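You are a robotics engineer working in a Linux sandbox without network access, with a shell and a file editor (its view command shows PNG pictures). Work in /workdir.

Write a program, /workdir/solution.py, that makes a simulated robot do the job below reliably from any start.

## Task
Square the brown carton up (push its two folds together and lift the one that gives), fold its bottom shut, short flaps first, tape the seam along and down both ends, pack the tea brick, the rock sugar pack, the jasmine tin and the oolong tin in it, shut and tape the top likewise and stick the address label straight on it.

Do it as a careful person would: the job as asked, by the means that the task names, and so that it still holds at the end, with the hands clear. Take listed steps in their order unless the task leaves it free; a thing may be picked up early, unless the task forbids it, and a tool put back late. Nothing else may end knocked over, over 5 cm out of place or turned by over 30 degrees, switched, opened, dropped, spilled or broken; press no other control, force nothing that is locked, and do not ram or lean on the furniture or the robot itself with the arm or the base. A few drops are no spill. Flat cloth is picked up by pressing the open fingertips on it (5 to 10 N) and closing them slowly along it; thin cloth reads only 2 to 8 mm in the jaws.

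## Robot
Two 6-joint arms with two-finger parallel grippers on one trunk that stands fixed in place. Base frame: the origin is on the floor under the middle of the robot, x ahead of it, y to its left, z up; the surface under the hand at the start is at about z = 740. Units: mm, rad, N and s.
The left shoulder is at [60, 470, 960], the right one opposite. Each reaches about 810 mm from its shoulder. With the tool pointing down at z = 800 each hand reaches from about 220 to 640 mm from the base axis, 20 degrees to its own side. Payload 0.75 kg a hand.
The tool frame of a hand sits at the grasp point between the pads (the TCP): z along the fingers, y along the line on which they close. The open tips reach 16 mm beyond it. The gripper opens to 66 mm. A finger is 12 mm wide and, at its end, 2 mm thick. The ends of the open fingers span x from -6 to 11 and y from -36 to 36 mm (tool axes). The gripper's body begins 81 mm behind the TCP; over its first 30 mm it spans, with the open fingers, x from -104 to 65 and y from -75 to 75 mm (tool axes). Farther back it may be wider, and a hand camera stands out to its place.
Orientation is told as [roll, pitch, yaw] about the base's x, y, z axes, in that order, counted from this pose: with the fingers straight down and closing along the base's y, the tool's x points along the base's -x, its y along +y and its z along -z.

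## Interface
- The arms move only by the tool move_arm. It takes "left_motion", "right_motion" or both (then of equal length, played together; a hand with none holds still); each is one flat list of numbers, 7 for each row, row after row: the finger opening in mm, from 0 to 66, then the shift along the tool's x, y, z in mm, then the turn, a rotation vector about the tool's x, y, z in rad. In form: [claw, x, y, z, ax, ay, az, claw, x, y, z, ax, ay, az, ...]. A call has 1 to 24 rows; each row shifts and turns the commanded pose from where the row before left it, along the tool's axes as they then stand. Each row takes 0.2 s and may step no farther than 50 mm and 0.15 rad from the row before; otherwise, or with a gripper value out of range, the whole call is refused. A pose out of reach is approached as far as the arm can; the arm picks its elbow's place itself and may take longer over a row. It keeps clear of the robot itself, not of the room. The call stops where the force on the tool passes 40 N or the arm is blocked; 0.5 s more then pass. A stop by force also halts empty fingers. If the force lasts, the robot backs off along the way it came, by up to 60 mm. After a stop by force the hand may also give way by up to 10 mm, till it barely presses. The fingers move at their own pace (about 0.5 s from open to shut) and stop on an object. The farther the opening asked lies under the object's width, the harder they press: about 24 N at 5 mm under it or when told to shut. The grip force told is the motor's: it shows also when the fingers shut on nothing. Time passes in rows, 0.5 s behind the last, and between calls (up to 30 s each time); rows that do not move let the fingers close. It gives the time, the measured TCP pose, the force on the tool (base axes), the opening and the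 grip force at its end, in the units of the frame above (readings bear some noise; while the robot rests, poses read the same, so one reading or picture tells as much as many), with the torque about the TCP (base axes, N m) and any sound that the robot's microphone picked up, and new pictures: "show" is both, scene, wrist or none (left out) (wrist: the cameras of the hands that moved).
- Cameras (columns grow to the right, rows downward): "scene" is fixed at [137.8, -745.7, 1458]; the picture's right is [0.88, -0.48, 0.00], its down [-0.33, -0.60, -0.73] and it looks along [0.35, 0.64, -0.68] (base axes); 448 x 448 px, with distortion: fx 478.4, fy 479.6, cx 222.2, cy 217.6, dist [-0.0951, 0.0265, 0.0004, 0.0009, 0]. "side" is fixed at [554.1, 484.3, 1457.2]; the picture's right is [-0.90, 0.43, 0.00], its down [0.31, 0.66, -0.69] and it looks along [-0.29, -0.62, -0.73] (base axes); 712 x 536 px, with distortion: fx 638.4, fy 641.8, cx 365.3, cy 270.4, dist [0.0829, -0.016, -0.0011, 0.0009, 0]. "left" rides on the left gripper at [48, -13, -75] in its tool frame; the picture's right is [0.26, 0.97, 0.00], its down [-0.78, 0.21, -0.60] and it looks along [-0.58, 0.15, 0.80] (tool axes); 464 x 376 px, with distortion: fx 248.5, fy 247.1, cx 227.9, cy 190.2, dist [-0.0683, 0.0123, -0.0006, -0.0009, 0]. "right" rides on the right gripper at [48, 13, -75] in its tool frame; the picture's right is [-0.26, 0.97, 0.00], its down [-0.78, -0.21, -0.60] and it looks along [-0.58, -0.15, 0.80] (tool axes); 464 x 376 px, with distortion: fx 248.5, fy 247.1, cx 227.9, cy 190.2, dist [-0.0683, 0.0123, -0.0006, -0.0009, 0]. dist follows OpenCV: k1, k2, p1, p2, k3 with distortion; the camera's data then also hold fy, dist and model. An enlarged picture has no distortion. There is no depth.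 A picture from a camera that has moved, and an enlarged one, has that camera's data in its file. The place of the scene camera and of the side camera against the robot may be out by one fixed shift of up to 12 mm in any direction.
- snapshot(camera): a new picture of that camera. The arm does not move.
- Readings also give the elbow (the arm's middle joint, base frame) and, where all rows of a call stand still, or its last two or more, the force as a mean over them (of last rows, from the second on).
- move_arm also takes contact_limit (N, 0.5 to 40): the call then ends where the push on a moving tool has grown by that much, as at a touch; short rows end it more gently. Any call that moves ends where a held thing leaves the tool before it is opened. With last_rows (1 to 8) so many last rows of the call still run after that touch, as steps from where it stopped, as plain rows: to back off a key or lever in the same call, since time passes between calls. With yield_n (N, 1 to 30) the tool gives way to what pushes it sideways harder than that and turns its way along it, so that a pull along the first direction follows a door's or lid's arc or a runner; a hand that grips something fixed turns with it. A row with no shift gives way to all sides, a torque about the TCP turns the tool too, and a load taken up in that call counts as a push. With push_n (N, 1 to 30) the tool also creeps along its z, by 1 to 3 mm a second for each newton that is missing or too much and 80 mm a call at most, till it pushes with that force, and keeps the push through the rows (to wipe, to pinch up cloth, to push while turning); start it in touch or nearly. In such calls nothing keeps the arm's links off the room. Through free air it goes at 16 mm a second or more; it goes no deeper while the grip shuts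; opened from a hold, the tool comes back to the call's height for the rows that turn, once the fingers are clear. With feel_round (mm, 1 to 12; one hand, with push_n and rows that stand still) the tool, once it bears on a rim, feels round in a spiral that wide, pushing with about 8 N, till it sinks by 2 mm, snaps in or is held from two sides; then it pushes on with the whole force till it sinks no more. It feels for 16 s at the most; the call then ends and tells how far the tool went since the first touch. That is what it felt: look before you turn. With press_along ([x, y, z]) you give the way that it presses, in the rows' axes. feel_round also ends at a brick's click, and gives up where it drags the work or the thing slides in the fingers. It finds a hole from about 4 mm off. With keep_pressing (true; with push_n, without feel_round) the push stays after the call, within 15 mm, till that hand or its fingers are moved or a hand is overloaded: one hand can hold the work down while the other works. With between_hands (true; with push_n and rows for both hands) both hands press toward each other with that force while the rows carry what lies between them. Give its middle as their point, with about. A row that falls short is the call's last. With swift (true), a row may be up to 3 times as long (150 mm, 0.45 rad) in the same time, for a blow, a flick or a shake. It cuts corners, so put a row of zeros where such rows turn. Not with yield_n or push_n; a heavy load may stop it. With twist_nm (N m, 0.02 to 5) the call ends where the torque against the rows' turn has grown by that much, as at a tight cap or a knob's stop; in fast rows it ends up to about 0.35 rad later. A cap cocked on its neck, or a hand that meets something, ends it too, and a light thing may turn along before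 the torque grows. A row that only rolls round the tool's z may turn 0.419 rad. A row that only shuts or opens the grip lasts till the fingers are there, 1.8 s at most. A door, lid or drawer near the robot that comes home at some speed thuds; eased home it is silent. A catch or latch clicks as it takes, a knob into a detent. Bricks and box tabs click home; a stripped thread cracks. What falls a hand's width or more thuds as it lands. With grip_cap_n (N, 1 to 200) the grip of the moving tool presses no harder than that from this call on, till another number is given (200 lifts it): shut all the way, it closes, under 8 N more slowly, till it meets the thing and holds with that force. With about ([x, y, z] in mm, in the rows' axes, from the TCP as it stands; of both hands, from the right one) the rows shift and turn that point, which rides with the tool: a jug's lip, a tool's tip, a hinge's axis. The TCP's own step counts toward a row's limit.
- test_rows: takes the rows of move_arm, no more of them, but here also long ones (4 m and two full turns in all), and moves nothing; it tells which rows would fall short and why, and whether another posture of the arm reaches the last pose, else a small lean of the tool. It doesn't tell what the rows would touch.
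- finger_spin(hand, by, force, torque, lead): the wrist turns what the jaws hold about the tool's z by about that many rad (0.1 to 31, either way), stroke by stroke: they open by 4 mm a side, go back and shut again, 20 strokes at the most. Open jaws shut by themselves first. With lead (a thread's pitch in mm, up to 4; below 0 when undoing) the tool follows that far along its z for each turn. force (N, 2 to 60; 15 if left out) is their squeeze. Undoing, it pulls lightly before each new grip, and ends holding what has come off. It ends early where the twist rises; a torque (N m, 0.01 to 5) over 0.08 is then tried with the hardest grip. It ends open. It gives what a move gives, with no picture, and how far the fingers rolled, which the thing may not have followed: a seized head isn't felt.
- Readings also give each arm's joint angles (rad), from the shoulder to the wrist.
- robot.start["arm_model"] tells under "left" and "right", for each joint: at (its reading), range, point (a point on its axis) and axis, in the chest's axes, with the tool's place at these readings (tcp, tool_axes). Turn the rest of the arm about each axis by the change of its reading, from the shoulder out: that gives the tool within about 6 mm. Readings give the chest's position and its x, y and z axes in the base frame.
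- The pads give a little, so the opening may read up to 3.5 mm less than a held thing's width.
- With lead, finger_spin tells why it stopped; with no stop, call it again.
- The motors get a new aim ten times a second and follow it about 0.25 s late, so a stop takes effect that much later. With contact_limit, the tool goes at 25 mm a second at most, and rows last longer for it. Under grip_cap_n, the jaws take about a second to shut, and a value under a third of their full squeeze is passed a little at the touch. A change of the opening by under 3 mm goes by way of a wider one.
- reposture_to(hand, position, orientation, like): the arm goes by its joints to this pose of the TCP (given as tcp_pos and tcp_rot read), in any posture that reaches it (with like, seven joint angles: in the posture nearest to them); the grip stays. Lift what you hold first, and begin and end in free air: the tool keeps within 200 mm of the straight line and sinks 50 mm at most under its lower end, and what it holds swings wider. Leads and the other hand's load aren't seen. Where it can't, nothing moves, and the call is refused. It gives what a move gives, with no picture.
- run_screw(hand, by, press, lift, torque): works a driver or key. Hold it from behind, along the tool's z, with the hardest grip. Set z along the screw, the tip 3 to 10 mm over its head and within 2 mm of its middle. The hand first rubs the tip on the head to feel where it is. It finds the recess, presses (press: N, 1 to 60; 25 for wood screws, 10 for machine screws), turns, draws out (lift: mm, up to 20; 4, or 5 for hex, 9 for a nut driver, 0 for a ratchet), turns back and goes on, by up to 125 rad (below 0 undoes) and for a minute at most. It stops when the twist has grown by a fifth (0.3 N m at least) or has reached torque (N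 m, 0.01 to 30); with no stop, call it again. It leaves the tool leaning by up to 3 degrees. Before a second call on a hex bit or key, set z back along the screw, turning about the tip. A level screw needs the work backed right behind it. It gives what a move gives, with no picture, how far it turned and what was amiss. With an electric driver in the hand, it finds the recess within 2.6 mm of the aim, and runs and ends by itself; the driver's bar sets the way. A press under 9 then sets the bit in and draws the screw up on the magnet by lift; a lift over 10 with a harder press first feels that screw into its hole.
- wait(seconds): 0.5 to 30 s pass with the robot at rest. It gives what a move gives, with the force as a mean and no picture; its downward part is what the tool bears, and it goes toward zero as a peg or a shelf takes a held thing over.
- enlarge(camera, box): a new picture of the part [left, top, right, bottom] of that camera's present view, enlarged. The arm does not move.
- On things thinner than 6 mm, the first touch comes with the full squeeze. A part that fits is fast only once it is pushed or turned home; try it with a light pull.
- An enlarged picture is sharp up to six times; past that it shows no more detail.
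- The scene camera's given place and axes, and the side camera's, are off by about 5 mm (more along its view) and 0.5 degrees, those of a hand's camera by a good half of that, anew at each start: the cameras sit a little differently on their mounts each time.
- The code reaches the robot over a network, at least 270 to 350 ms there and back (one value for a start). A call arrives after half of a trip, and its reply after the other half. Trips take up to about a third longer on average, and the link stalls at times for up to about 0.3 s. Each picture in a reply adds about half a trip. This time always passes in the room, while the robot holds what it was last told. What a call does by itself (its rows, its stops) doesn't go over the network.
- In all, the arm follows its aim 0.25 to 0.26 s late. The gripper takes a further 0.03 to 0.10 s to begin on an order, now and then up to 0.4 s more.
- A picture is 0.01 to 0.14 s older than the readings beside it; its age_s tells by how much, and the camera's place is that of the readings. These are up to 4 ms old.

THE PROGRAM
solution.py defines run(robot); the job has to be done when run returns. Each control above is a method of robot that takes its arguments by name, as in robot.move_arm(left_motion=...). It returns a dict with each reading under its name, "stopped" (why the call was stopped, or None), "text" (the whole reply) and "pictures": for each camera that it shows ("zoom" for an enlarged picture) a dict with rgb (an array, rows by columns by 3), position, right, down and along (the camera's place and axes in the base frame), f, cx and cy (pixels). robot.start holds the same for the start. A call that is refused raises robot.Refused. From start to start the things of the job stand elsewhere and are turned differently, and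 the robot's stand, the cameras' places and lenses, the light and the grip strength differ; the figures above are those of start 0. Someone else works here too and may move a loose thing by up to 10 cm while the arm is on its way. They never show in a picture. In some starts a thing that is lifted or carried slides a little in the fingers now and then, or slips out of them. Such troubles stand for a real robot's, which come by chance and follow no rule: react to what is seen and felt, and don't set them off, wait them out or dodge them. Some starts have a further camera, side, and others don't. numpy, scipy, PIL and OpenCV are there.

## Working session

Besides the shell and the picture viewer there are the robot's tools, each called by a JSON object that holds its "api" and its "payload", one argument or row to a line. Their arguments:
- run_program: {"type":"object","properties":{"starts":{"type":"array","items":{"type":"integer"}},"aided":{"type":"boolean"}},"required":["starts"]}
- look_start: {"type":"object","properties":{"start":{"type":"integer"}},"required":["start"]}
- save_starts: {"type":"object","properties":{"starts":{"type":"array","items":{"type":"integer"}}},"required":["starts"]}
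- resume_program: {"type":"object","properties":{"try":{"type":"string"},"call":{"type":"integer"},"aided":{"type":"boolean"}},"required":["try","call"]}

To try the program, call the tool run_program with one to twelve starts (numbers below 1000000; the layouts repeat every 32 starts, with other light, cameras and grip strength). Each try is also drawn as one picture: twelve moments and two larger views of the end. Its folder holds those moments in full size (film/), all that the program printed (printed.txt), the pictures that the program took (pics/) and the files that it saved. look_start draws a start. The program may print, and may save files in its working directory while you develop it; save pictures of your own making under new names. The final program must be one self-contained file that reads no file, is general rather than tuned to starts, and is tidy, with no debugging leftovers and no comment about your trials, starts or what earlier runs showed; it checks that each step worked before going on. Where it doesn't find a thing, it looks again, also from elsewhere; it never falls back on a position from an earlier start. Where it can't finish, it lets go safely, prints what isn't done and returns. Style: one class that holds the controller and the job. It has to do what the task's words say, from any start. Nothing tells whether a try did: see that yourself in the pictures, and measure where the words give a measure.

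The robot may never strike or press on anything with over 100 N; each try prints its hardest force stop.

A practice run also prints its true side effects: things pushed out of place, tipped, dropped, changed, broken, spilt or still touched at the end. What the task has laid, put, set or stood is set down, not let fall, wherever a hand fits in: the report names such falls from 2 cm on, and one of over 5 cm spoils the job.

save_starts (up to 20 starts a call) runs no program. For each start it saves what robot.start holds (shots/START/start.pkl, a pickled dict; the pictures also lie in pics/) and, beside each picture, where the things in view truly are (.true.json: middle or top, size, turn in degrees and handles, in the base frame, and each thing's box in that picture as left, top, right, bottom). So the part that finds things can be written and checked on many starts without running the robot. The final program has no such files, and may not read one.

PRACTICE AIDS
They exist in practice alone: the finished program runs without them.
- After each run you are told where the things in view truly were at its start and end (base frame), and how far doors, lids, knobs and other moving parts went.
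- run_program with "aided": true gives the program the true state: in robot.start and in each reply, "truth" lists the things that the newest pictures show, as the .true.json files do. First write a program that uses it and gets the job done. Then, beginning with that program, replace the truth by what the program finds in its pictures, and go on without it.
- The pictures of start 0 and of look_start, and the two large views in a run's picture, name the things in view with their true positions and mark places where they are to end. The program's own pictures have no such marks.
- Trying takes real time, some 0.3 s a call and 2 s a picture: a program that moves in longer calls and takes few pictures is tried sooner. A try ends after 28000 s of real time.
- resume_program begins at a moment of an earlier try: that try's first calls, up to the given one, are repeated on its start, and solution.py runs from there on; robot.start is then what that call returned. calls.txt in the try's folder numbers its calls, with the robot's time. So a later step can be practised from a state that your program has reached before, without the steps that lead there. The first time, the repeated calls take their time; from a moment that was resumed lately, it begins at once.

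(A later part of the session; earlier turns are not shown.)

{"api": "run_program", "payload": {
  "starts": [64,76,84,77,123,66,72,78,80,82,90,95]
}}

```text
start 64: the program ran to its end; ended at 1630 s after 775 calls; force stops 0; side effects: none; picture: runs/109_start64/film.png
truly, at the start (base frame, mm): brown carton middle [422.0, -176.0, 742.0], turned -91.0 degrees; tea brick middle [397.0, 25.0, 753.0], turned 63.0 degrees; brown carton inside top [377.0, -176.0, 823.0], turned -91.0 degrees; rock sugar pack middle [461.0, 146.0, 758.0], turned 86.0 degrees; jasmine tin middle [231.0, 30.0, 760.0], turned -58.0 degrees; oolong tin middle [325.0, 137.0, 760.0], turned 112.0 degrees; address label middle [556.0, 89.0, 815.0], turned -112.0 degrees; brown carton left wall middle [422.0, -146.0, 748.0], turned to 2.0 degrees (shut 90.0, open 0.0); brown carton front bottom flap middle [330.0, -175.0, 742.0], turned to 0.0 degrees (shut 90.0, open 0.0); brown carton left bottom flap middle [335.0, -145.0, 748.0], turned to 0.0 degrees (shut 90.0, open 0.0); brown carton back wall middle [420.0, -336.0, 751.0], turned to 178.0 degrees (shut 90.0, open 0.0); brown carton back bottom flap middle [328.0, -335.0, 751.0], turned to 0.0 degrees (shut 90.0, open 0.0); brown carton right wall middle [419.0, -366.0, 745.0], turned to 2.0 degrees (shut 90.0, open 0.0); brown carton left top flap middle [509.0, -147.0, 748.0], turned to 0.0 degrees (shut 90.0, open 0.0); brown carton right bottom flap middle [332.0, -365.0, 745.0], turned to -0.0 degrees (shut 90.0, open 0.0); brown carton front top flap middle [513.0, -177.0, 742.0], turned to 0.0 degrees (shut 90.0, open 0.0)
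truly, at the end (base frame, mm): brown carton middle [470.0, -183.0, 792.0], turned -73.0 degrees; address label middle [429.0, -195.0, 845.0], turned -162.0 degrees; brown carton right top flap middle [413.0, -275.0, 839.0], turned to 89.8 degrees (shut 90.0, open 0.0); brown carton back top flap middle [353.0, -220.0, 843.0], turned to 89.9 degrees (shut 90.0, open 0.0); brown carton back wall middle [314.0, -232.0, 792.0], turned to 90.1 degrees (shut 90.0, open 0.0); brown carton right wall middle [425.0, -314.0, 792.0], turned to 89.9 degrees (shut 90.0, open 0.0); brown carton front top flap middle [431.0, -195.0, 843.0], turned to 90.1 degrees (shut 90.0, open 0.0); brown carton left top flap middle [371.0, -140.0, 839.0], turned to 89.8 degrees (shut 90.0, open 0.0); brown carton left wall middle [359.0, -101.0, 792.0], turned to 89.9 degrees (shut 90.0, open 0.0); red tape gun middle [417.0, -638.0, 769.0], turned 16.0 degrees; label feeder middle [587.0, 77.0, 777.0], turned -112.0 degrees
truly, parts that move: brown carton left wall turns from 90 (shut) to 0 (open) degrees: 2 at the start, 2 to 135 on the way, 89.9 at the end; brown carton front bottom flap turns from 90 (shut) to 0 (open) degrees: 0 at the start, -0.1 to 90.3 on the way, 90 at the end; brown carton left bottom flap turns from 90 (shut) to 0 (open) degrees: 0 at the start, 0 to 117.1 on the way, 89.7 at the end; brown carton back wall turns from 90 (shut) to 0 (open) degrees: 178 at the start, 45 to 178 on the way, 90.1 at the end; brown carton back bottom flap turns from 90 (shut) to 0 (open) degrees: 0 at the start, -2.1 to 90.3 on the way, 90 at the end; brown carton right wall turns from 90 (shut) to 0 (open) degrees: 2 at the start, 2 to 95.8 on the way, 89.9 at the end; brown carton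 left top flap turns from 90 (shut) to 0 (open) degrees: 0 at the start, 0 to 116 on the way, 89.8 at the end; brown carton right bottom flap turns from 90 (shut) to 0 (open) degrees: -0 at the start, -0 to 102.2 on the way, 89.7 at the end
Once more, as the arm stopped: stopped in row 1 (left hand): the held thing left the tool; the commanded pose is now the measured one.
Once more, as the right hand is held up.
The carton is packed, taped and labelled.

start 76: the program ran to its end; ended at 1936 s after 952 calls; force stops 0; side effects: none; picture: runs/109_start76/film.png
truly, at the start (base frame, mm): brown carton middle [387.0, -114.0, 742.0], turned -71.0 degrees; tea brick middle [432.0, 69.0, 753.0], turned 177.0 degrees; brown carton inside top [345.0, -128.0, 823.0], turned -71.0 degrees; rock sugar pack middle [352.0, 241.0, 758.0], turned 18.0 degrees; jasmine tin middle [289.0, 132.0, 760.0], turned -162.0 degrees; oolong tin middle [451.0, 263.0, 760.0], turned 90.0 degrees; address label middle [528.0, 228.0, 815.0], turned -85.0 degrees; brown carton left bottom flap middle [295.0, -114.0, 748.0], turned to 0.0 degrees (shut 90.0, open 0.0); brown carton left wall middle [377.0, -85.0, 748.0], turned to 2.0 degrees (shut 90.0, open 0.0); brown carton front bottom flap middle [301.0, -144.0, 742.0], turned to 0.0 degrees (shut 90.0, open 0.0); brown carton left top flap middle [460.0, -56.0, 748.0], turned to 0.0 degrees (shut 90.0, open 0.0); brown carton front top flap middle [473.0, -83.0, 742.0], turned to 0.0 degrees (shut 90.0, open 0.0); brown carton back bottom flap middle [354.0, -295.0, 751.0], turned to 0.0 degrees (shut 90.0, open 0.0); brown carton back wall middle [440.0, -264.0, 751.0], turned to 178.0 degrees (shut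 90.0, open 0.0); brown carton right bottom flap middle [367.0, -322.0, 745.0], turned to -0.0 degrees (shut 90.0, open 0.0); brown carton right wall middle [450.0, -293.0, 745.0], turned to 2.0 degrees (shut 90.0, open 0.0)
truly, at the end (base frame, mm): brown carton middle [478.0, -184.0, 792.0], turned -70.0 degrees; address label middle [438.0, -200.0, 845.0], turned -159.0 degrees; brown carton back top flap middle [363.0, -227.0, 843.0], turned to 90.0 degrees (shut 90.0, open 0.0); brown carton right top flap middle [426.0, -279.0, 839.0], turned to 89.9 degrees (shut 90.0, open 0.0); brown carton back wall middle [325.0, -241.0, 792.0], turned to 90.0 degrees (shut 90.0, open 0.0); brown carton right wall middle [440.0, -317.0, 792.0], turned to 90.0 degrees (shut 90.0, open 0.0); brown carton front top flap middle [440.0, -198.0, 843.0], turned to 90.2 degrees (shut 90.0, open 0.0); brown carton left top flap middle [377.0, -146.0, 839.0], turned to 89.9 degrees (shut 90.0, open 0.0); brown carton left wall middle [363.0, -107.0, 792.0], turned to 90.0 degrees (shut 90.0, open 0.0); label feeder middle [561.0, 231.0, 777.0], turned -85.0 degrees; red tape gun middle [531.0, -514.0, 769.0], turned 34.0 degrees
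truly, parts that move: brown carton left bottom flap turns from 90 (shut) to 0 (open) degrees: 0 at the start, 0 to 113.6 on the way, 89.7 at the end; brown carton left wall turns from 90 (shut) to 0 (open) degrees: 2 at the start, 2 to 135 on the way, 90 at the end; brown carton front bottom flap turns from 90 (shut) to 0 (open) degrees: 0 at the start, 0 to 90.3 on the way, 90 at the end; brown carton left top flap turns from 90 (shut) to 0 (open) degrees: 0 at the start, 0 to 117.7 on the way, 89.9 at the end; brown carton front top flap turns from 90 (shut) to 0 (open) degrees: 0 at the start, -2.4 to 90.3 on the way, 90.2 at the end; brown carton back bottom flap turns from 90 (shut) to 0 (open) degrees: 0 at the start, -2.8 to 90.3 on the way, 90 at the end; brown carton back wall turns from 90 (shut) to 0 (open) degrees: 178 at the start, 45 to 178 on the way, 90 at the end; brown carton right bottom flap turns from 90 (shut) to 0 (open) degrees: -0 at the start, -0 to 105.7 on the way, 89.7 at the end
Once more, as the fold did not come up.
Once more, as the arm stopped: stopped in row 18 (right hand): the held thing left the tool; the commanded pose is now the measured one.
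Once more, as the arm stopped: stopped in row 4 (right hand): the held thing left the tool; the commanded pose is now the measured one.
Once more, as the tape broke off.
Once more, as the right hand is held up.
The carton is packed, taped and labelled.

start 84: the program ran to its end; ended at 1599 s after 742 calls; force stops 0; side effects: none; picture: runs/109_start84/film.png
truly, at the start (base frame, mm): tea brick middle [459.0, 28.0, 753.0], turned 38.0 degrees; brown carton inside top [494.0, -162.0, 823.0], turned -119.0 degrees; rock sugar pack middle [338.0, 165.0, 758.0], turned -128.0 degrees; jasmine tin middle [342.0, -2.0, 760.0], turned -118.0 degrees; oolong tin middle [432.0, 221.0, 760.0], turned 81.0 degrees; address label middle [606.0, 90.0, 815.0], turned -127.0 degrees; brown carton front bottom flap middle [453.0, -140.0, 742.0], turned to 0.0 degrees (shut 90.0, open 0.0); brown carton left bottom flap middle [471.0, -115.0, 748.0], turned to 0.0 degrees (shut 90.0, open 0.0); brown carton back bottom flap middle [376.0, -279.0, 751.0], turned to 0.0 degrees (shut 90.0, open 0.0); brown carton right bottom flap middle [364.0, -308.0, 745.0], turned to -0.0 degrees (shut 90.0, open 0.0); brown carton left wall middle [548.0, -157.0, 748.0], turned to 2.0 degrees (shut 90.0, open 0.0); brown carton back wall middle [456.0, -324.0, 751.0], turned to 178.0 degrees (shut 90.0, open 0.0); brown carton right wall middle [441.0, -350.0, 745.0], turned to 2.0 degrees (shut 90.0, open 0.0); label feeder middle [633.0, 70.0, 777.0], turned -127.0 degrees; brown carton left top flap middle [624.0, -200.0, 748.0], turned to 0.0 degrees (shut 90.0, open 0.0); brown carton front top flap middle [613.0, -228.0, 742.0], turned to 0.0 degrees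 (shut 90.0, open 0.0)
truly, at the end (base frame, mm): brown carton middle [485.0, -174.0, 792.0], turned -70.0 degrees; address label middle [443.0, -186.0, 845.0], turned -160.0 degrees; brown carton back top flap middle [369.0, -215.0, 843.0], turned to 90.0 degrees (shut 90.0, open 0.0); brown carton right top flap middle [432.0, -268.0, 839.0], turned to 90.0 degrees (shut 90.0, open 0.0); brown carton back wall middle [331.0, -229.0, 792.0], turned to 90.1 degrees (shut 90.0, open 0.0); brown carton right wall middle [446.0, -307.0, 792.0], turned to 89.9 degrees (shut 90.0, open 0.0); brown carton front top flap middle [447.0, -188.0, 843.0], turned to 90.2 degrees (shut 90.0, open 0.0); brown carton left top flap middle [384.0, -134.0, 839.0], turned to 90.0 degrees (shut 90.0, open 0.0); brown carton left wall middle [371.0, -96.0, 792.0], turned to 89.9 degrees (shut 90.0, open 0.0)
truly, parts that move: brown carton front bottom flap turns from 90 (shut) to 0 (open) degrees: 0 at the start, -2.9 to 90.3 on the way, 90 at the end; brown carton left bottom flap turns from 90 (shut) to 0 (open) degrees: 0 at the start, 0 to 110.2 on the way, 89.8 at the end; brown carton back bottom flap turns from 90 (shut) to 0 (open) degrees: 0 at the start, -2.6 to 90.3 on the way, 90 at the end; brown carton right bottom flap turns from 90 (shut) to 0 (open) degrees: -0 at the start, -0 to 106.7 on the way, 89.7 at the end; brown carton left wall turns from 90 (shut) to 0 (open) degrees: 2 at the start, 2 to 135 on the way, 89.9 at the end; brown carton back wall turns from 90 (shut) to 0 (open) degrees: 178 at the start, 45 to 178 on the way, 90.1 at the end; brown carton right wall turns from 90 (shut) to 0 (open) degrees: 2 at the start, 2 to 135 on the way, 89.9 at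 the end; brown carton left top flap turns from 90 (shut) to 0 (open) degrees: 0 at the start, 0 to 114.6 on the way, 90 at the end
Once more, as the fold did not come up.
Once more, as the arm stopped: stopped in row 4 (left hand): the held thing left the tool; the commanded pose is now the measured one.
The carton is packed, taped and labelled.

start 77: the program ran to its end; ended at 1434 s after 666 calls; force stops 0; side effects: none; picture: runs/109_start77/film.png
truly, at the start (base frame, mm): brown carton middle [476.0, -53.0, 742.0], turned -84.0 degrees; tea brick middle [460.0, 129.0, 753.0], turned 175.0 degrees; brown carton inside top [432.0, -58.0, 823.0], turned -84.0 degrees; rock sugar pack middle [440.0, 266.0, 758.0], turned 21.0 degrees; jasmine tin middle [340.0, 69.0, 760.0], turned 48.0 degrees; oolong tin middle [305.0, 179.0, 760.0], turned 47.0 degrees; address label middle [598.0, 211.0, 815.0], turned -87.0 degrees; brown carton front bottom flap middle [385.0, -63.0, 742.0], turned to 0.0 degrees (shut 90.0, open 0.0); brown carton left bottom flap middle [386.0, -32.0, 748.0], turned to 0.0 degrees (shut 90.0, open 0.0); brown carton back bottom flap middle [402.0, -222.0, 751.0], turned to 0.0 degrees (shut 90.0, open 0.0); brown carton left wall middle [473.0, -23.0, 748.0], turned to 2.0 degrees (shut 90.0, open 0.0); brown carton right bottom flap middle [410.0, -251.0, 745.0], turned to -0.0 degrees (shut 90.0, open 0.0); brown carton back wall middle [493.0, -212.0, 751.0], turned to 178.0 degrees (shut 90.0, open 0.0); brown carton right wall middle [497.0, -242.0, 745.0], turned to 2.0 degrees (shut 90.0, open 0.0); label feeder middle [631.0, 213.0, 777.0], turned -87.0 degrees; brown carton left top flap middle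 [560.0, -13.0, 748.0], turned to 0.0 degrees (shut 90.0, open 0.0)
truly, at the end (base frame, mm): brown carton middle [485.0, -175.0, 792.0], turned -69.0 degrees; address label middle [444.0, -195.0, 845.0], turned -160.0 degrees; brown carton back top flap middle [370.0, -219.0, 843.0], turned to 89.9 degrees (shut 90.0, open 0.0); brown carton right top flap middle [434.0, -270.0, 839.0], turned to 89.9 degrees (shut 90.0, open 0.0); brown carton back wall middle [332.0, -233.0, 792.0], turned to 90.1 degrees (shut 90.0, open 0.0); brown carton right wall middle [448.0, -308.0, 792.0], turned to 89.9 degrees (shut 90.0, open 0.0); brown carton front top flap middle [447.0, -189.0, 843.0], turned to 90.2 degrees (shut 90.0, open 0.0); brown carton left top flap middle [383.0, -137.0, 839.0], turned to 89.9 degrees (shut 90.0, open 0.0); brown carton left wall middle [369.0, -99.0, 792.0], turned to 89.9 degrees (shut 90.0, open 0.0); red tape gun middle [564.0, -486.0, 769.0], turned 23.0 degrees
truly, parts that move: brown carton front bottom flap turns from 90 (shut) to 0 (open) degrees: 0 at the start, 0 to 90.3 on the way, 90 at the end; brown carton left bottom flap turns from 90 (shut) to 0 (open) degrees: 0 at the start, 0 to 109.1 on the way, 89.7 at the end; brown carton back bottom flap turns from 90 (shut) to 0 (open) degrees: 0 at the start, -3 to 90.3 on the way, 90 at the end; brown carton left wall turns from 90 (shut) to 0 (open) degrees: 2 at the start, 2 to 135 on the way, 89.9 at the end; brown carton right bottom flap turns from 90 (shut) to 0 (open) degrees: -0 at the start, -0 to 104.3 on the way, 89.7 at the end; brown carton back wall turns from 90 (shut) to 0 (open) degrees: 178 at the start, 45 to 178 on the way, 90.1 at the end; brown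 carton right wall turns from 90 (shut) to 0 (open) degrees: 2 at the start, 2 to 135 on the way, 89.9 at the end; brown carton left top flap turns from 90 (shut) to 0 (open) degrees: 0 at the start, 0 to 115.3 on the way, 89.9 at the end
The carton is packed, taped and labelled.

start 123: the program ran to its end; ended at 1467 s after 687 calls; force stops 0; side effects: none; picture: runs/109_start123/film.png
truly, at the start (base frame, mm): brown carton middle [400.0, -176.0, 742.0], turned -86.0 degrees; tea brick middle [331.0, 211.0, 753.0], turned 110.0 degrees; brown carton inside top [355.0, -178.0, 823.0], turned -86.0 degrees; rock sugar pack middle [478.0, 180.0, 758.0], turned 1.0 degrees; jasmine tin middle [336.0, 20.0, 760.0], turned -75.0 degrees; oolong tin middle [429.0, 63.0, 760.0], turned -124.0 degrees; address label middle [610.0, 133.0, 815.0], turned -95.0 degrees; brown carton back wall middle [410.0, -335.0, 751.0], turned to 178.0 degrees (shut 90.0, open 0.0); brown carton left wall middle [398.0, -146.0, 748.0], turned to 2.0 degrees (shut 90.0, open 0.0); brown carton back top flap middle [501.0, -329.0, 751.0], turned to 0.0 degrees (shut 90.0, open 0.0); brown carton front top flap middle [491.0, -170.0, 742.0], turned to 0.0 degrees (shut 90.0, open 0.0); brown carton left top flap middle [485.0, -140.0, 748.0], turned to 0.0 degrees (shut 90.0, open 0.0); brown carton right wall middle [412.0, -365.0, 745.0], turned to 2.0 degrees (shut 90.0, open 0.0); brown carton back bottom flap middle [319.0, -341.0, 751.0], turned to 0.0 degrees (shut 90.0, open 0.0); brown carton front bottom flap middle [309.0, -181.0, 742.0], turned to 0.0 degrees (shut 90.0, open 0.0); brown carton left bottom flap middle [311.0, -151.0, 748.0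], turned to 0.0 degrees (shut 90.0, open 0.0)
truly, at the end (base frame, mm): brown carton middle [475.0, -171.0, 792.0], turned -69.0 degrees; address label middle [430.0, -189.0, 845.0], turned -159.0 degrees; brown carton back top flap middle [360.0, -214.0, 843.0], turned to 89.9 degrees (shut 90.0, open 0.0); brown carton right top flap middle [423.0, -266.0, 839.0], turned to 90.0 degrees (shut 90.0, open 0.0); brown carton back wall middle [321.0, -228.0, 792.0], turned to 90.1 degrees (shut 90.0, open 0.0); brown carton right wall middle [437.0, -304.0, 792.0], turned to 89.9 degrees (shut 90.0, open 0.0); brown carton front top flap middle [437.0, -185.0, 843.0], turned to 90.2 degrees (shut 90.0, open 0.0); brown carton left top flap middle [373.0, -133.0, 839.0], turned to 90.0 degrees (shut 90.0, open 0.0); brown carton left wall middle [359.0, -95.0, 792.0], turned to 89.9 degrees (shut 90.0, open 0.0); red tape gun middle [436.0, -595.0, 769.0], turned -1.0 degrees
truly, parts that move: brown carton back wall turns from 90 (shut) to 0 (open) degrees: 178 at the start, 45 to 178 on the way, 90.1 at the end; brown carton left wall turns from 90 (shut) to 0 (open) degrees: 2 at the start, 2 to 135 on the way, 89.9 at the end; brown carton back top flap turns from 90 (shut) to 0 (open) degrees: 0 at the start, -0.8 to 90.3 on the way, 89.9 at the end; brown carton front top flap turns from 90 (shut) to 0 (open) degrees: 0 at the start, -2.8 to 90.3 on the way, 90.2 at the end; brown carton left top flap turns from 90 (shut) to 0 (open) degrees: 0 at the start, 0 to 118.7 on the way, 90 at the end; brown carton right wall turns from 90 (shut) to 0 (open) degrees: 2 at the start, 2 to 135 on the way, 89.9 at the end; brown carton back bottom flap turns from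 90 (shut) to 0 (open) degrees: 0 at the start, -2.8 to 90.3 on the way, 90 at the end; brown carton front bottom flap turns from 90 (shut) to 0 (open) degrees: 0 at the start, 0 to 90.3 on the way, 90 at the end
The carton is packed, taped and labelled.

start 66: the program ran to its end; ended at 1416 s after 675 calls; force stops 0; side effects: none; picture: runs/109_start66/film.png
truly, at the start (base frame, mm): brown carton middle [461.0, -188.0, 742.0], turned -103.0 degrees; tea brick middle [478.0, 72.0, 753.0], turned 84.0 degrees; brown carton inside top [418.0, -179.0, 823.0], turned -103.0 degrees; rock sugar pack middle [521.0, 254.0, 758.0], turned 140.0 degrees; jasmine tin middle [300.0, 67.0, 760.0], turned 56.0 degrees; oolong tin middle [357.0, 168.0, 760.0], turned -128.0 degrees; address label middle [647.0, 147.0, 815.0], turned -103.0 degrees; brown carton back wall middle [426.0, -344.0, 751.0], turned to 178.0 degrees (shut 90.0, open 0.0); brown carton left wall middle [468.0, -159.0, 748.0], turned to 2.0 degrees (shut 90.0, open 0.0); brown carton front bottom flap middle [372.0, -168.0, 742.0], turned to 0.0 degrees (shut 90.0, open 0.0); brown carton left bottom flap middle [382.0, -140.0, 748.0], turned to 0.0 degrees (shut 90.0, open 0.0); brown carton back bottom flap middle [337.0, -324.0, 751.0], turned to 0.0 degrees (shut 90.0, open 0.0); brown carton right wall middle [420.0, -374.0, 745.0], turned to 2.0 degrees (shut 90.0, open 0.0); brown carton front top flap middle [550.0, -208.0, 742.0], turned to 0.0 degrees (shut 90.0, open 0.0); brown carton left top flap middle [553.0, -178.0, 748.0], turned to 0.0 degrees (shut 90.0, open 0.0); brown carton back top flap middle [515.0, -364.0, 751.0], turned to 0.0 degrees (shut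 90.0, open 0.0)
truly, at the end (base frame, mm): brown carton middle [484.0, -183.0, 792.0], turned -71.0 degrees; address label middle [447.0, -199.0, 845.0], turned -160.0 degrees; brown carton back top flap middle [368.0, -222.0, 843.0], turned to 89.8 degrees (shut 90.0, open 0.0); brown carton right top flap middle [431.0, -276.0, 839.0], turned to 89.8 degrees (shut 90.0, open 0.0); brown carton back wall middle [330.0, -236.0, 792.0], turned to 89.6 degrees (shut 90.0, open 0.0); brown carton right wall middle [444.0, -315.0, 792.0], turned to 90.4 degrees (shut 90.0, open 0.0); brown carton front top flap middle [446.0, -196.0, 843.0], turned to 90.1 degrees (shut 90.0, open 0.0); brown carton left top flap middle [383.0, -142.0, 839.0], turned to 89.8 degrees (shut 90.0, open 0.0); brown carton left wall middle [370.0, -104.0, 792.0], turned to 90.4 degrees (shut 90.0, open 0.0)
truly, parts that move: brown carton back wall turns from 90 (shut) to 0 (open) degrees: 178 at the start, 45 to 178 on the way, 89.6 at the end; brown carton left wall turns from 90 (shut) to 0 (open) degrees: 2 at the start, 2 to 135 on the way, 90.4 at the end; brown carton front bottom flap turns from 90 (shut) to 0 (open) degrees: 0 at the start, -0.4 to 90.3 on the way, 90 at the end; brown carton left bottom flap turns from 90 (shut) to 0 (open) degrees: 0 at the start, 0 to 117.8 on the way, 89.7 at the end; brown carton back bottom flap turns from 90 (shut) to 0 (open) degrees: 0 at the start, -2.7 to 90.3 on the way, 90 at the end; brown carton right wall turns from 90 (shut) to 0 (open) degrees: 2 at the start, 2 to 135 on the way, 90.4 at the end; brown carton front top flap turns from 90 (shut) to 0 (open) degrees: 0 at the start, -2.9 to 90.3 on the way, 90.1 at the end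; brown carton left top flap turns from 90 (shut) to 0 (open) degrees: 0 at the start, 0 to 112.8 on the way, 89.8 at the end
Once more, as the rock sugar pack has been moved.
The carton is packed, taped and labelled.

start 72: the program ran to its end; ended at 1523 s after 726 calls; force stops 0; side effects: none; picture: runs/109_start72/film.png
truly, at the start (base frame, mm): brown carton middle [480.0, -141.0, 742.0], turned -102.0 degrees; tea brick middle [361.0, 228.0, 753.0], turned 17.0 degrees; brown carton inside top [436.0, -131.0, 823.0], turned -102.0 degrees; rock sugar pack middle [472.0, 184.0, 758.0], turned 38.0 degrees; jasmine tin middle [307.0, 49.0, 760.0], turned -29.0 degrees; oolong tin middle [494.0, 30.0, 760.0], turned -158.0 degrees; address label middle [609.0, 79.0, 815.0], turned -72.0 degrees; brown carton back bottom flap middle [357.0, -278.0, 751.0], turned to 0.0 degrees (shut 90.0, open 0.0); brown carton front bottom flap middle [391.0, -121.0, 742.0], turned to 0.0 degrees (shut 90.0, open 0.0); brown carton left bottom flap middle [401.0, -93.0, 748.0], turned to 0.0 degrees (shut 90.0, open 0.0); brown carton back wall middle [446.0, -297.0, 751.0], turned to 178.0 degrees (shut 90.0, open 0.0); brown carton right bottom flap middle [354.0, -308.0, 745.0], turned to -0.0 degrees (shut 90.0, open 0.0); brown carton left wall middle [486.0, -111.0, 748.0], turned to 2.0 degrees (shut 90.0, open 0.0); brown carton right wall middle [439.0, -327.0, 745.0], turned to 2.0 degrees (shut 90.0, open 0.0); brown carton back top flap middle [535.0, -316.0, 751.0], turned to 0.0 degrees (shut 90.0, open 0.0); brown carton left top flap middle [572.0, -130.0, 748.0], turned to 0.0 degrees (shut 90.0, open 0.0)
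truly, at the end (base frame, mm): brown carton middle [482.0, -182.0, 792.0], turned -70.0 degrees; address label middle [441.0, -200.0, 845.0], turned -159.0 degrees; brown carton back top flap middle [366.0, -225.0, 843.0], turned to 89.9 degrees (shut 90.0, open 0.0); brown carton right top flap middle [430.0, -277.0, 839.0], turned to 89.8 degrees (shut 90.0, open 0.0); brown carton back wall middle [328.0, -239.0, 792.0], turned to 90.0 degrees (shut 90.0, open 0.0); brown carton right wall middle [444.0, -315.0, 792.0], turned to 90.0 degrees (shut 90.0, open 0.0); brown carton front top flap middle [443.0, -196.0, 843.0], turned to 90.1 degrees (shut 90.0, open 0.0); brown carton left top flap middle [380.0, -144.0, 839.0], turned to 89.8 degrees (shut 90.0, open 0.0); red tape gun middle [446.0, -564.0, 769.0], turned 24.0 degrees; brown carton left wall middle [366.0, -106.0, 792.0], turned to 90.0 degrees (shut 90.0, open 0.0)
truly, parts that move: brown carton back bottom flap turns from 90 (shut) to 0 (open) degrees: 0 at the start, -3.5 to 90.3 on the way, 90 at the end; brown carton front bottom flap turns from 90 (shut) to 0 (open) degrees: 0 at the start, -0.6 to 90.3 on the way, 90 at the end; brown carton left bottom flap turns from 90 (shut) to 0 (open) degrees: 0 at the start, 0 to 116.6 on the way, 89.7 at the end; brown carton back wall turns from 90 (shut) to 0 (open) degrees: 178 at the start, 45 to 178 on the way, 90 at the end; brown carton right bottom flap turns from 90 (shut) to 0 (open) degrees: -0 at the start, -0 to 107.4 on the way, 89.7 at the end; brown carton left wall turns from 90 (shut) to 0 (open) degrees: 2 at the start, 2 to 135 on the way, 90 at the end; brown carton right wall turns from 90 (shut) to 0 (open) degrees: 2 at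 the start, 2 to 97.1 on the way, 90 at the end; brown carton back top flap turns from 90 (shut) to 0 (open) degrees: 0 at the start, -1 to 90.3 on the way, 89.9 at the end
Once more, as the oolong tin was missed.
The carton is packed, taped and labelled.

start 78: the program ran to its end; ended at 1513 s after 732 calls; force stops 0; side effects: none; picture: runs/109_start78/film.png
truly, at the start (base frame, mm): brown carton middle [420.0, -190.0, 742.0], turned -90.0 degrees; tea brick middle [423.0, -9.0, 753.0], turned -104.0 degrees; brown carton inside top [375.0, -190.0, 823.0], turned -90.0 degrees; rock sugar pack middle [457.0, 124.0, 758.0], turned -18.0 degrees; jasmine tin middle [320.0, 5.0, 760.0], turned -80.0 degrees; oolong tin middle [329.0, 166.0, 760.0], turned -129.0 degrees; address label middle [583.0, 60.0, 815.0], turned -90.0 degrees; brown carton left bottom flap middle [333.0, -160.0, 748.0], turned to 0.0 degrees (shut 90.0, open 0.0); brown carton front bottom flap middle [329.0, -190.0, 742.0], turned to 0.0 degrees (shut 90.0, open 0.0); brown carton left wall middle [420.0, -160.0, 748.0], turned to 2.0 degrees (shut 90.0, open 0.0); brown carton left top flap middle [507.0, -160.0, 748.0], turned to 0.0 degrees (shut 90.0, open 0.0); brown carton back bottom flap middle [329.0, -350.0, 751.0], turned to 0.0 degrees (shut 90.0, open 0.0); brown carton front top flap middle [511.0, -190.0, 742.0], turned to 0.0 degrees (shut 90.0, open 0.0); brown carton back wall middle [420.0, -350.0, 751.0], turned to 178.0 degrees (shut 90.0, open 0.0); label feeder middle [616.0, 60.0, 777.0], turned -90.0 degrees; brown carton right bottom flap middle [333.0, -380.0, 745.0], turned to -0.0 degrees (shut 90.0, open 0.0)
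truly, at the end (base frame, mm): brown carton middle [487.0, -195.0, 792.0], turned -71.0 degrees; address label middle [444.0, -211.0, 845.0], turned -160.0 degrees; brown carton back top flap middle [371.0, -236.0, 843.0], turned to 90.0 degrees (shut 90.0, open 0.0); brown carton right top flap middle [434.0, -290.0, 839.0], turned to 90.0 degrees (shut 90.0, open 0.0); brown carton back wall middle [333.0, -250.0, 792.0], turned to 90.2 degrees (shut 90.0, open 0.0); brown carton right wall middle [447.0, -328.0, 792.0], turned to 89.8 degrees (shut 90.0, open 0.0); brown carton front top flap middle [449.0, -209.0, 843.0], turned to 90.3 degrees (shut 90.0, open 0.0); brown carton left top flap middle [386.0, -155.0, 839.0], turned to 90.0 degrees (shut 90.0, open 0.0); brown carton left wall middle [373.0, -117.0, 792.0], turned to 89.8 degrees (shut 90.0, open 0.0); red tape gun middle [454.0, -598.0, 769.0], turned 9.0 degrees; label feeder middle [616.0, 60.0, 777.0], turned -90.0 degrees
truly, parts that move: brown carton left bottom flap turns from 90 (shut) to 0 (open) degrees: 0 at the start, 0 to 119.7 on the way, 89.7 at the end; brown carton front bottom flap turns from 90 (shut) to 0 (open) degrees: 0 at the start, 0 to 90.3 on the way, 90 at the end; brown carton left wall turns from 90 (shut) to 0 (open) degrees: 2 at the start, 2 to 135 on the way, 89.8 at the end; brown carton left top flap turns from 90 (shut) to 0 (open) degrees: 0 at the start, 0 to 119.1 on the way, 90 at the end; brown carton back bottom flap turns from 90 (shut) to 0 (open) degrees: 0 at the start, -1.9 to 90.3 on the way, 90.1 at the end; brown carton front top flap turns from 90 (shut) to 0 (open) degrees: 0 at the start, -2.1 to 90.3 on the way, 90.3 at the end; brown carton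 back wall turns from 90 (shut) to 0 (open) degrees: 178 at the start, 45 to 178 on the way, 90.2 at the end; brown carton right bottom flap turns from 90 (shut) to 0 (open) degrees: -0 at the start, -0 to 107.7 on the way, 89.7 at the end
Once more, as the oolong tin has been moved.
Once more, as the tape broke off.
The carton is packed, taped and labelled.

start 80: the program ran to its end; ended at 1592 s after 757 calls; force stops 0; side effects: none; picture: runs/109_start80/film.png
truly, at the start (base frame, mm): brown carton middle [421.0, -119.0, 742.0], turned -72.0 degrees; tea brick middle [494.0, 77.0, 753.0], turned 1.0 degrees; brown carton inside top [378.0, -133.0, 823.0], turned -72.0 degrees; rock sugar pack middle [440.0, 230.0, 758.0], turned -89.0 degrees; jasmine tin middle [387.0, 59.0, 760.0], turned 147.0 degrees; oolong tin middle [320.0, 281.0, 760.0], turned -87.0 degrees; address label middle [644.0, 178.0, 815.0], turned -69.0 degrees; brown carton left bottom flap middle [328.0, -117.0, 748.0], turned to 0.0 degrees (shut 90.0, open 0.0); brown carton front bottom flap middle [334.0, -147.0, 742.0], turned to 0.0 degrees (shut 90.0, open 0.0); brown carton left wall middle [411.0, -90.0, 748.0], turned to 2.0 degrees (shut 90.0, open 0.0); brown carton back bottom flap middle [382.0, -299.0, 751.0], turned to 0.0 degrees (shut 90.0, open 0.0); brown carton left top flap middle [495.0, -64.0, 748.0], turned to 0.0 degrees (shut 90.0, open 0.0); brown carton back wall middle [469.0, -271.0, 751.0], turned to 178.0 degrees (shut 90.0, open 0.0); brown carton front top flap middle [508.0, -91.0, 742.0], turned to 0.0 degrees (shut 90.0, open 0.0); brown carton right bottom flap middle [395.0, -327.0, 745.0], turned to -0.0 degrees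 (shut 90.0, open 0.0); brown carton right wall middle [478.0, -300.0, 745.0], turned to 2.0 degrees (shut 90.0, open 0.0)
truly, at the end (base frame, mm): brown carton middle [482.0, -176.0, 792.0], turned -70.0 degrees; address label middle [441.0, -191.0, 845.0], turned -159.0 degrees; brown carton back top flap middle [367.0, -219.0, 843.0], turned to 89.8 degrees (shut 90.0, open 0.0); brown carton right top flap middle [431.0, -271.0, 839.0], turned to 90.0 degrees (shut 90.0, open 0.0); brown carton back wall middle [329.0, -233.0, 792.0], turned to 90.0 degrees (shut 90.0, open 0.0); brown carton right wall middle [445.0, -309.0, 792.0], turned to 90.0 degrees (shut 90.0, open 0.0); brown carton front top flap middle [444.0, -190.0, 843.0], turned to 90.2 degrees (shut 90.0, open 0.0); brown carton left top flap middle [381.0, -138.0, 839.0], turned to 90.0 degrees (shut 90.0, open 0.0); brown carton left wall middle [366.0, -100.0, 792.0], turned to 90.0 degrees (shut 90.0, open 0.0); red tape gun middle [538.0, -527.0, 769.0], turned 6.0 degrees
truly, parts that move: brown carton left bottom flap turns from 90 (shut) to 0 (open) degrees: 0 at the start, 0 to 117.1 on the way, 89.8 at the end; brown carton front bottom flap turns from 90 (shut) to 0 (open) degrees: 0 at the start, 0 to 90.3 on the way, 90 at the end; brown carton left wall turns from 90 (shut) to 0 (open) degrees: 2 at the start, 2 to 135 on the way, 90 at the end; brown carton back bottom flap turns from 90 (shut) to 0 (open) degrees: 0 at the start, -2.3 to 90.3 on the way, 90 at the end; brown carton left top flap turns from 90 (shut) to 0 (open) degrees: 0 at the start, 0 to 116 on the way, 90 at the end; brown carton back wall turns from 90 (shut) to 0 (open) degrees: 178 at the start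, 45 to 178 on the way, 90 at the end; brown carton front top flap turns from 90 (shut) to 0 (open) degrees: 0 at the start, -2.7 to 90.3 on the way, 90.2 at the end; brown carton right bottom flap turns from 90 (shut) to 0 (open) degrees: -0 at the start, -0 to 104.4 on the way, 89.7 at the end
Once more, as the fold did not come up.
The carton is packed, taped and labelled.

start 82: the program ran to its end; ended at 1546 s after 731 calls; force stops 0; side effects: none; picture: runs/109_start82/film.png
truly, at the start (base frame, mm): brown carton middle [466.0, -75.0, 742.0], turned -93.0 degrees; tea brick middle [577.0, 103.0, 753.0], turned 90.0 degrees; brown carton inside top [422.0, -73.0, 823.0], turned -93.0 degrees; rock sugar pack middle [401.0, 223.0, 758.0], turned -87.0 degrees; jasmine tin middle [483.0, 106.0, 760.0], turned -170.0 degrees; oolong tin middle [319.0, 171.0, 760.0], turned 110.0 degrees; address label middle [679.0, 142.0, 815.0], turned -94.0 degrees; brown carton front bottom flap middle [375.0, -70.0, 742.0], turned to 0.0 degrees (shut 90.0, open 0.0); brown carton left bottom flap middle [381.0, -40.0, 748.0], turned to 0.0 degrees (shut 90.0, open 0.0); brown carton back bottom flap middle [368.0, -230.0, 751.0], turned to 0.0 degrees (shut 90.0, open 0.0); brown carton left wall middle [468.0, -45.0, 748.0], turned to 2.0 degrees (shut 90.0, open 0.0); brown carton back wall middle [459.0, -234.0, 751.0], turned to 178.0 degrees (shut 90.0, open 0.0); brown carton left top flap middle [555.0, -49.0, 748.0], turned to 0.0 degrees (shut 90.0, open 0.0); brown carton front top flap middle [558.0, -79.0, 742.0], turned to 0.0 degrees (shut 90.0, open 0.0); brown carton back top flap middle [550.0, -239.0, 751.0], turned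 to 0.0 degrees (shut 90.0, open 0.0); brown carton right top flap middle [545.0, -269.0, 745.0], turned to -0.0 degrees (shut 90.0, open 0.0)
truly, at the end (base frame, mm): brown carton middle [481.0, -175.0, 792.0], turned -69.0 degrees; address label middle [440.0, -192.0, 845.0], turned -160.0 degrees; brown carton back top flap middle [366.0, -219.0, 843.0], turned to 90.0 degrees (shut 90.0, open 0.0); brown carton right top flap middle [430.0, -271.0, 839.0], turned to 90.0 degrees (shut 90.0, open 0.0); brown carton back wall middle [328.0, -234.0, 792.0], turned to 90.3 degrees (shut 90.0, open 0.0); brown carton right wall middle [444.0, -309.0, 792.0], turned to 89.7 degrees (shut 90.0, open 0.0); brown carton front top flap middle [443.0, -189.0, 843.0], turned to 90.2 degrees (shut 90.0, open 0.0); brown carton left top flap middle [379.0, -138.0, 839.0], turned to 90.0 degrees (shut 90.0, open 0.0); brown carton left wall middle [365.0, -100.0, 792.0], turned to 89.7 degrees (shut 90.0, open 0.0); red tape gun middle [512.0, -490.0, 769.0], turned -5.0 degrees
truly, parts that move: brown carton front bottom flap turns from 90 (shut) to 0 (open) degrees: 0 at the start, -0.3 to 90.3 on the way, 90 at the end; brown carton left bottom flap turns from 90 (shut) to 0 (open) degrees: 0 at the start, 0 to 119 on the way, 89.7 at the end; brown carton back bottom flap turns from 90 (shut) to 0 (open) degrees: 0 at the start, -2.2 to 90.3 on the way, 90 at the end; brown carton left wall turns from 90 (shut) to 0 (open) degrees: 2 at the start, 2 to 135 on the way, 89.7 at the end; brown carton back wall turns from 90 (shut) to 0 (open) degrees: 178 at the start, 45 to 178 on the way, 90.3 at the end; brown carton left top flap turns from 90 (shut) to 0 (open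) degrees: 0 at the start, 0 to 116.7 on the way, 90 at the end; brown carton front top flap turns from 90 (shut) to 0 (open) degrees: 0 at the start, -2.1 to 90.3 on the way, 90.2 at the end; brown carton back top flap turns from 90 (shut) to 0 (open) degrees: 0 at the start, -0.9 to 90.3 on the way, 90 at the end
Once more, as the fold did not come up.
The carton is packed, taped and labelled.

start 90: the program ran to its end; ended at 1460 s after 706 calls; force stops 0; side effects: none; picture: runs/109_start90/film.png
truly, at the start (base frame, mm): brown carton middle [478.0, -203.0, 742.0], turned -76.0 degrees; tea brick middle [399.0, -20.0, 753.0], turned 44.0 degrees; brown carton inside top [434.0, -214.0, 823.0], turned -76.0 degrees; rock sugar pack middle [400.0, 83.0, 758.0], turned 89.0 degrees; jasmine tin middle [294.0, 65.0, 760.0], turned -40.0 degrees; oolong tin middle [301.0, 167.0, 760.0], turned 73.0 degrees; address label middle [523.0, 42.0, 815.0], turned -56.0 degrees; brown carton left bottom flap middle [386.0, -194.0, 748.0], turned to 0.0 degrees (shut 90.0, open 0.0); brown carton front bottom flap middle [389.0, -224.0, 742.0], turned to 0.0 degrees (shut 90.0, open 0.0); brown carton left wall middle [471.0, -174.0, 748.0], turned to 2.0 degrees (shut 90.0, open 0.0); brown carton back bottom flap middle [426.0, -380.0, 751.0], turned to 0.0 degrees (shut 90.0, open 0.0); brown carton back wall middle [515.0, -359.0, 751.0], turned to 178.0 degrees (shut 90.0, open 0.0); brown carton left top flap middle [556.0, -153.0, 748.0], turned to 0.0 degrees (shut 90.0, open 0.0); brown carton right bottom flap middle [437.0, -408.0, 745.0], turned to -0.0 degrees (shut 90.0, open 0.0); brown carton front top flap middle [567.0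, -182.0, 742.0], turned to 0.0 degrees (shut 90.0, open 0.0); label feeder middle [550.0, 60.0, 777.0], turned -56.0 degrees
truly, at the end (base frame, mm): brown carton middle [487.0, -182.0, 792.0], turned -70.0 degrees; address label middle [445.0, -201.0, 845.0], turned -159.0 degrees; brown carton back top flap middle [371.0, -225.0, 843.0], turned to 89.9 degrees (shut 90.0, open 0.0); brown carton right top flap middle [434.0, -277.0, 839.0], turned to 90.0 degrees (shut 90.0, open 0.0); brown carton back wall middle [333.0, -239.0, 792.0], turned to 90.1 degrees (shut 90.0, open 0.0); brown carton right wall middle [448.0, -316.0, 792.0], turned to 89.9 degrees (shut 90.0, open 0.0); brown carton front top flap middle [448.0, -196.0, 843.0], turned to 90.3 degrees (shut 90.0, open 0.0); brown carton left top flap middle [385.0, -144.0, 839.0], turned to 90.0 degrees (shut 90.0, open 0.0); label feeder middle [550.0, 60.0, 777.0], turned -56.0 degrees; brown carton left wall middle [371.0, -105.0, 792.0], turned to 89.9 degrees (shut 90.0, open 0.0); red tape gun middle [451.0, -621.0, 769.0], turned 4.0 degrees
truly, parts that move: brown carton left bottom flap turns from 90 (shut) to 0 (open) degrees: 0 at the start, 0 to 115.5 on the way, 89.7 at the end; brown carton front bottom flap turns from 90 (shut) to 0 (open) degrees: 0 at the start, -2.8 to 90.3 on the way, 90 at the end; brown carton left wall turns from 90 (shut) to 0 (open) degrees: 2 at the start, 2 to 135 on the way, 89.9 at the end; brown carton back bottom flap turns from 90 (shut) to 0 (open) degrees: 0 at the start, -2.9 to 90.3 on the way, 90 at the end; brown carton back wall turns from 90 (shut) to 0 (open) degrees: 178 at the start, 45 to 178 on the way, 90.1 at the end; brown carton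 left top flap turns from 90 (shut) to 0 (open) degrees: 0 at the start, 0 to 115.5 on the way, 90 at the end; brown carton right bottom flap turns from 90 (shut) to 0 (open) degrees: -0 at the start, -0 to 106.7 on the way, 89.7 at the end; brown carton front top flap turns from 90 (shut) to 0 (open) degrees: 0 at the start, -2.1 to 90.3 on the way, 90.3 at the end
Once more, as the tea brick has been moved.
Once more, as the label has been moved.
The carton is packed, taped and labelled.

start 95: the program ran to its end; ended at 1754 s after 835 calls; force stops 0; side effects: none; picture: runs/109_start95/film.png
truly, at the start (base frame, mm): brown carton middle [397.0, -85.0, 742.0], turned -62.0 degrees; tea brick middle [373.0, 152.0, 753.0], turned -99.0 degrees; brown carton inside top [358.0, -106.0, 823.0], turned -62.0 degrees; rock sugar pack middle [497.0, 162.0, 758.0], turned -101.0 degrees; jasmine tin middle [252.0, 99.0, 760.0], turned 135.0 degrees; oolong tin middle [350.0, 276.0, 760.0], turned 19.0 degrees; address label middle [617.0, 237.0, 815.0], turned -69.0 degrees; brown carton left bottom flap middle [306.0, -99.0, 748.0], turned to 0.0 degrees (shut 90.0, open 0.0); brown carton front bottom flap middle [317.0, -127.0, 742.0], turned to 0.0 degrees (shut 90.0, open 0.0); brown carton left wall middle [383.0, -58.0, 748.0], turned to 2.0 degrees (shut 90.0, open 0.0); brown carton left top flap middle [461.0, -18.0, 748.0], turned to 0.0 degrees (shut 90.0, open 0.0); brown carton front top flap middle [478.0, -42.0, 742.0], turned to 0.0 degrees (shut 90.0, open 0.0); label feeder middle [648.0, 249.0, 777.0], turned -69.0 degrees; brown carton back bottom flap middle [391.0, -269.0, 751.0], turned to 0.0 degrees (shut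 90.0, open 0.0); brown carton back wall middle [472.0, -226.0, 751.0], turned to 178.0 degrees (shut 90.0, open 0.0); brown carton right bottom flap middle [408.0, -294.0, 745.0], turned to -0.0 degrees (shut 90.0, open 0.0)
truly, at the end (base frame, mm): brown carton middle [475.0, -181.0, 792.0], turned -71.0 degrees; address label middle [430.0, -191.0, 845.0], turned -161.0 degrees; brown carton back top flap middle [358.0, -221.0, 843.0], turned to 90.0 degrees (shut 90.0, open 0.0); brown carton right top flap middle [420.0, -275.0, 839.0], turned to 89.9 degrees (shut 90.0, open 0.0); brown carton back wall middle [320.0, -234.0, 792.0], turned to 90.2 degrees (shut 90.0, open 0.0); brown carton right wall middle [433.0, -313.0, 792.0], turned to 89.8 degrees (shut 90.0, open 0.0); brown carton front top flap middle [436.0, -194.0, 843.0], turned to 90.2 degrees (shut 90.0, open 0.0); brown carton left top flap middle [374.0, -140.0, 839.0], turned to 89.9 degrees (shut 90.0, open 0.0); brown carton left wall middle [361.0, -102.0, 792.0], turned to 89.8 degrees (shut 90.0, open 0.0); red tape gun middle [512.0, -484.0, 769.0], turned -5.0 degrees
truly, parts that move: brown carton left bottom flap turns from 90 (shut) to 0 (open) degrees: 0 at the start, -0.1 to 110.3 on the way, 89.7 at the end; brown carton front bottom flap turns from 90 (shut) to 0 (open) degrees: 0 at the start, -0.1 to 90.3 on the way, 90 at the end; brown carton left wall turns from 90 (shut) to 0 (open) degrees: 2 at the start, 2 to 135 on the way, 89.8 at the end; brown carton left top flap turns from 90 (shut) to 0 (open) degrees: 0 at the start, 0 to 123.3 on the way, 89.9 at the end; brown carton front top flap turns from 90 (shut) to 0 (open) degrees: 0 at the start, -2.3 to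 90.3 on the way, 90.2 at the end; brown carton back bottom flap turns from 90 (shut) to 0 (open) degrees: 0 at the start, -2.1 to 90.3 on the way, 90 at the end; brown carton back wall turns from 90 (shut) to 0 (open) degrees: 178 at the start, 45 to 178 on the way, 90.2 at the end; brown carton right bottom flap turns from 90 (shut) to 0 (open) degrees: -0 at the start, -0 to 103.8 on the way, 89.7 at the end
Once more, as the fold did not come up.
Once more, as the tape gun or the carton has shifted.
The carton is packed, taped and labelled.
```

```bash
cd /workdir; cmp solution.py tmp/final_109.py; cat dev/ends.py; python3 dev/ends.py 109
```

```text
"""contact sheets for a batch: look into the packed carton, last label look, and the end"""
import sys, glob, json, numpy as np, cv2, os
run = sys.argv[1]; rows = []
for d in sorted(glob.glob(f'runs/{run}_start*')):
    pics = sorted(glob.glob(d + '/pics/*_right.png'), key=lambda p: int(os.path.basename(p).split('_')[0]))
    info = [(p, json.load(open(p[:-3] + 'json'))) for p in pics if os.path.exists(p[:-3] + 'json')]
    def down(j):
        pos, al = np.array(j['position']), np.array(j['along'])
        return al[2] < -0.85 and np.linalg.norm(pos[:2] - (400, -205)) < 75 and pos[2] > 1050
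    inside = [p for p, j in info[len(info) // 2:-2] if down(j)]
    scenes = sorted(glob.glob(d + '/pics/*_scene.png'), key=lambda p: int(os.path.basename(p).split('_')[0]))
    cells = []
    for p in (inside[-1] if inside else pics[0], pics[-1], scenes[-1]):
        im = cv2.imread(p); im = cv2.resize(im, (262, 212), interpolation=cv2.INTER_AREA)
        im = np.clip(im * (100 / im.mean()), 0, 255).astype(np.uint8)
        cv2.putText(im, d.split('start')[1] + ' ' + os.path.basename(p)[:-4], (3, 12), 0, 0.42, (0, 255, 255)); cells.append(im)
    rows.append(np.hstack(cells))
if len(rows) % 2: rows.append(rows[0] * 0)
cv2.imwrite('tmp/o.png', np.vstack([np.hstack(rows[k:k + 2]) for k in range(0, len(rows), 2)]))
```

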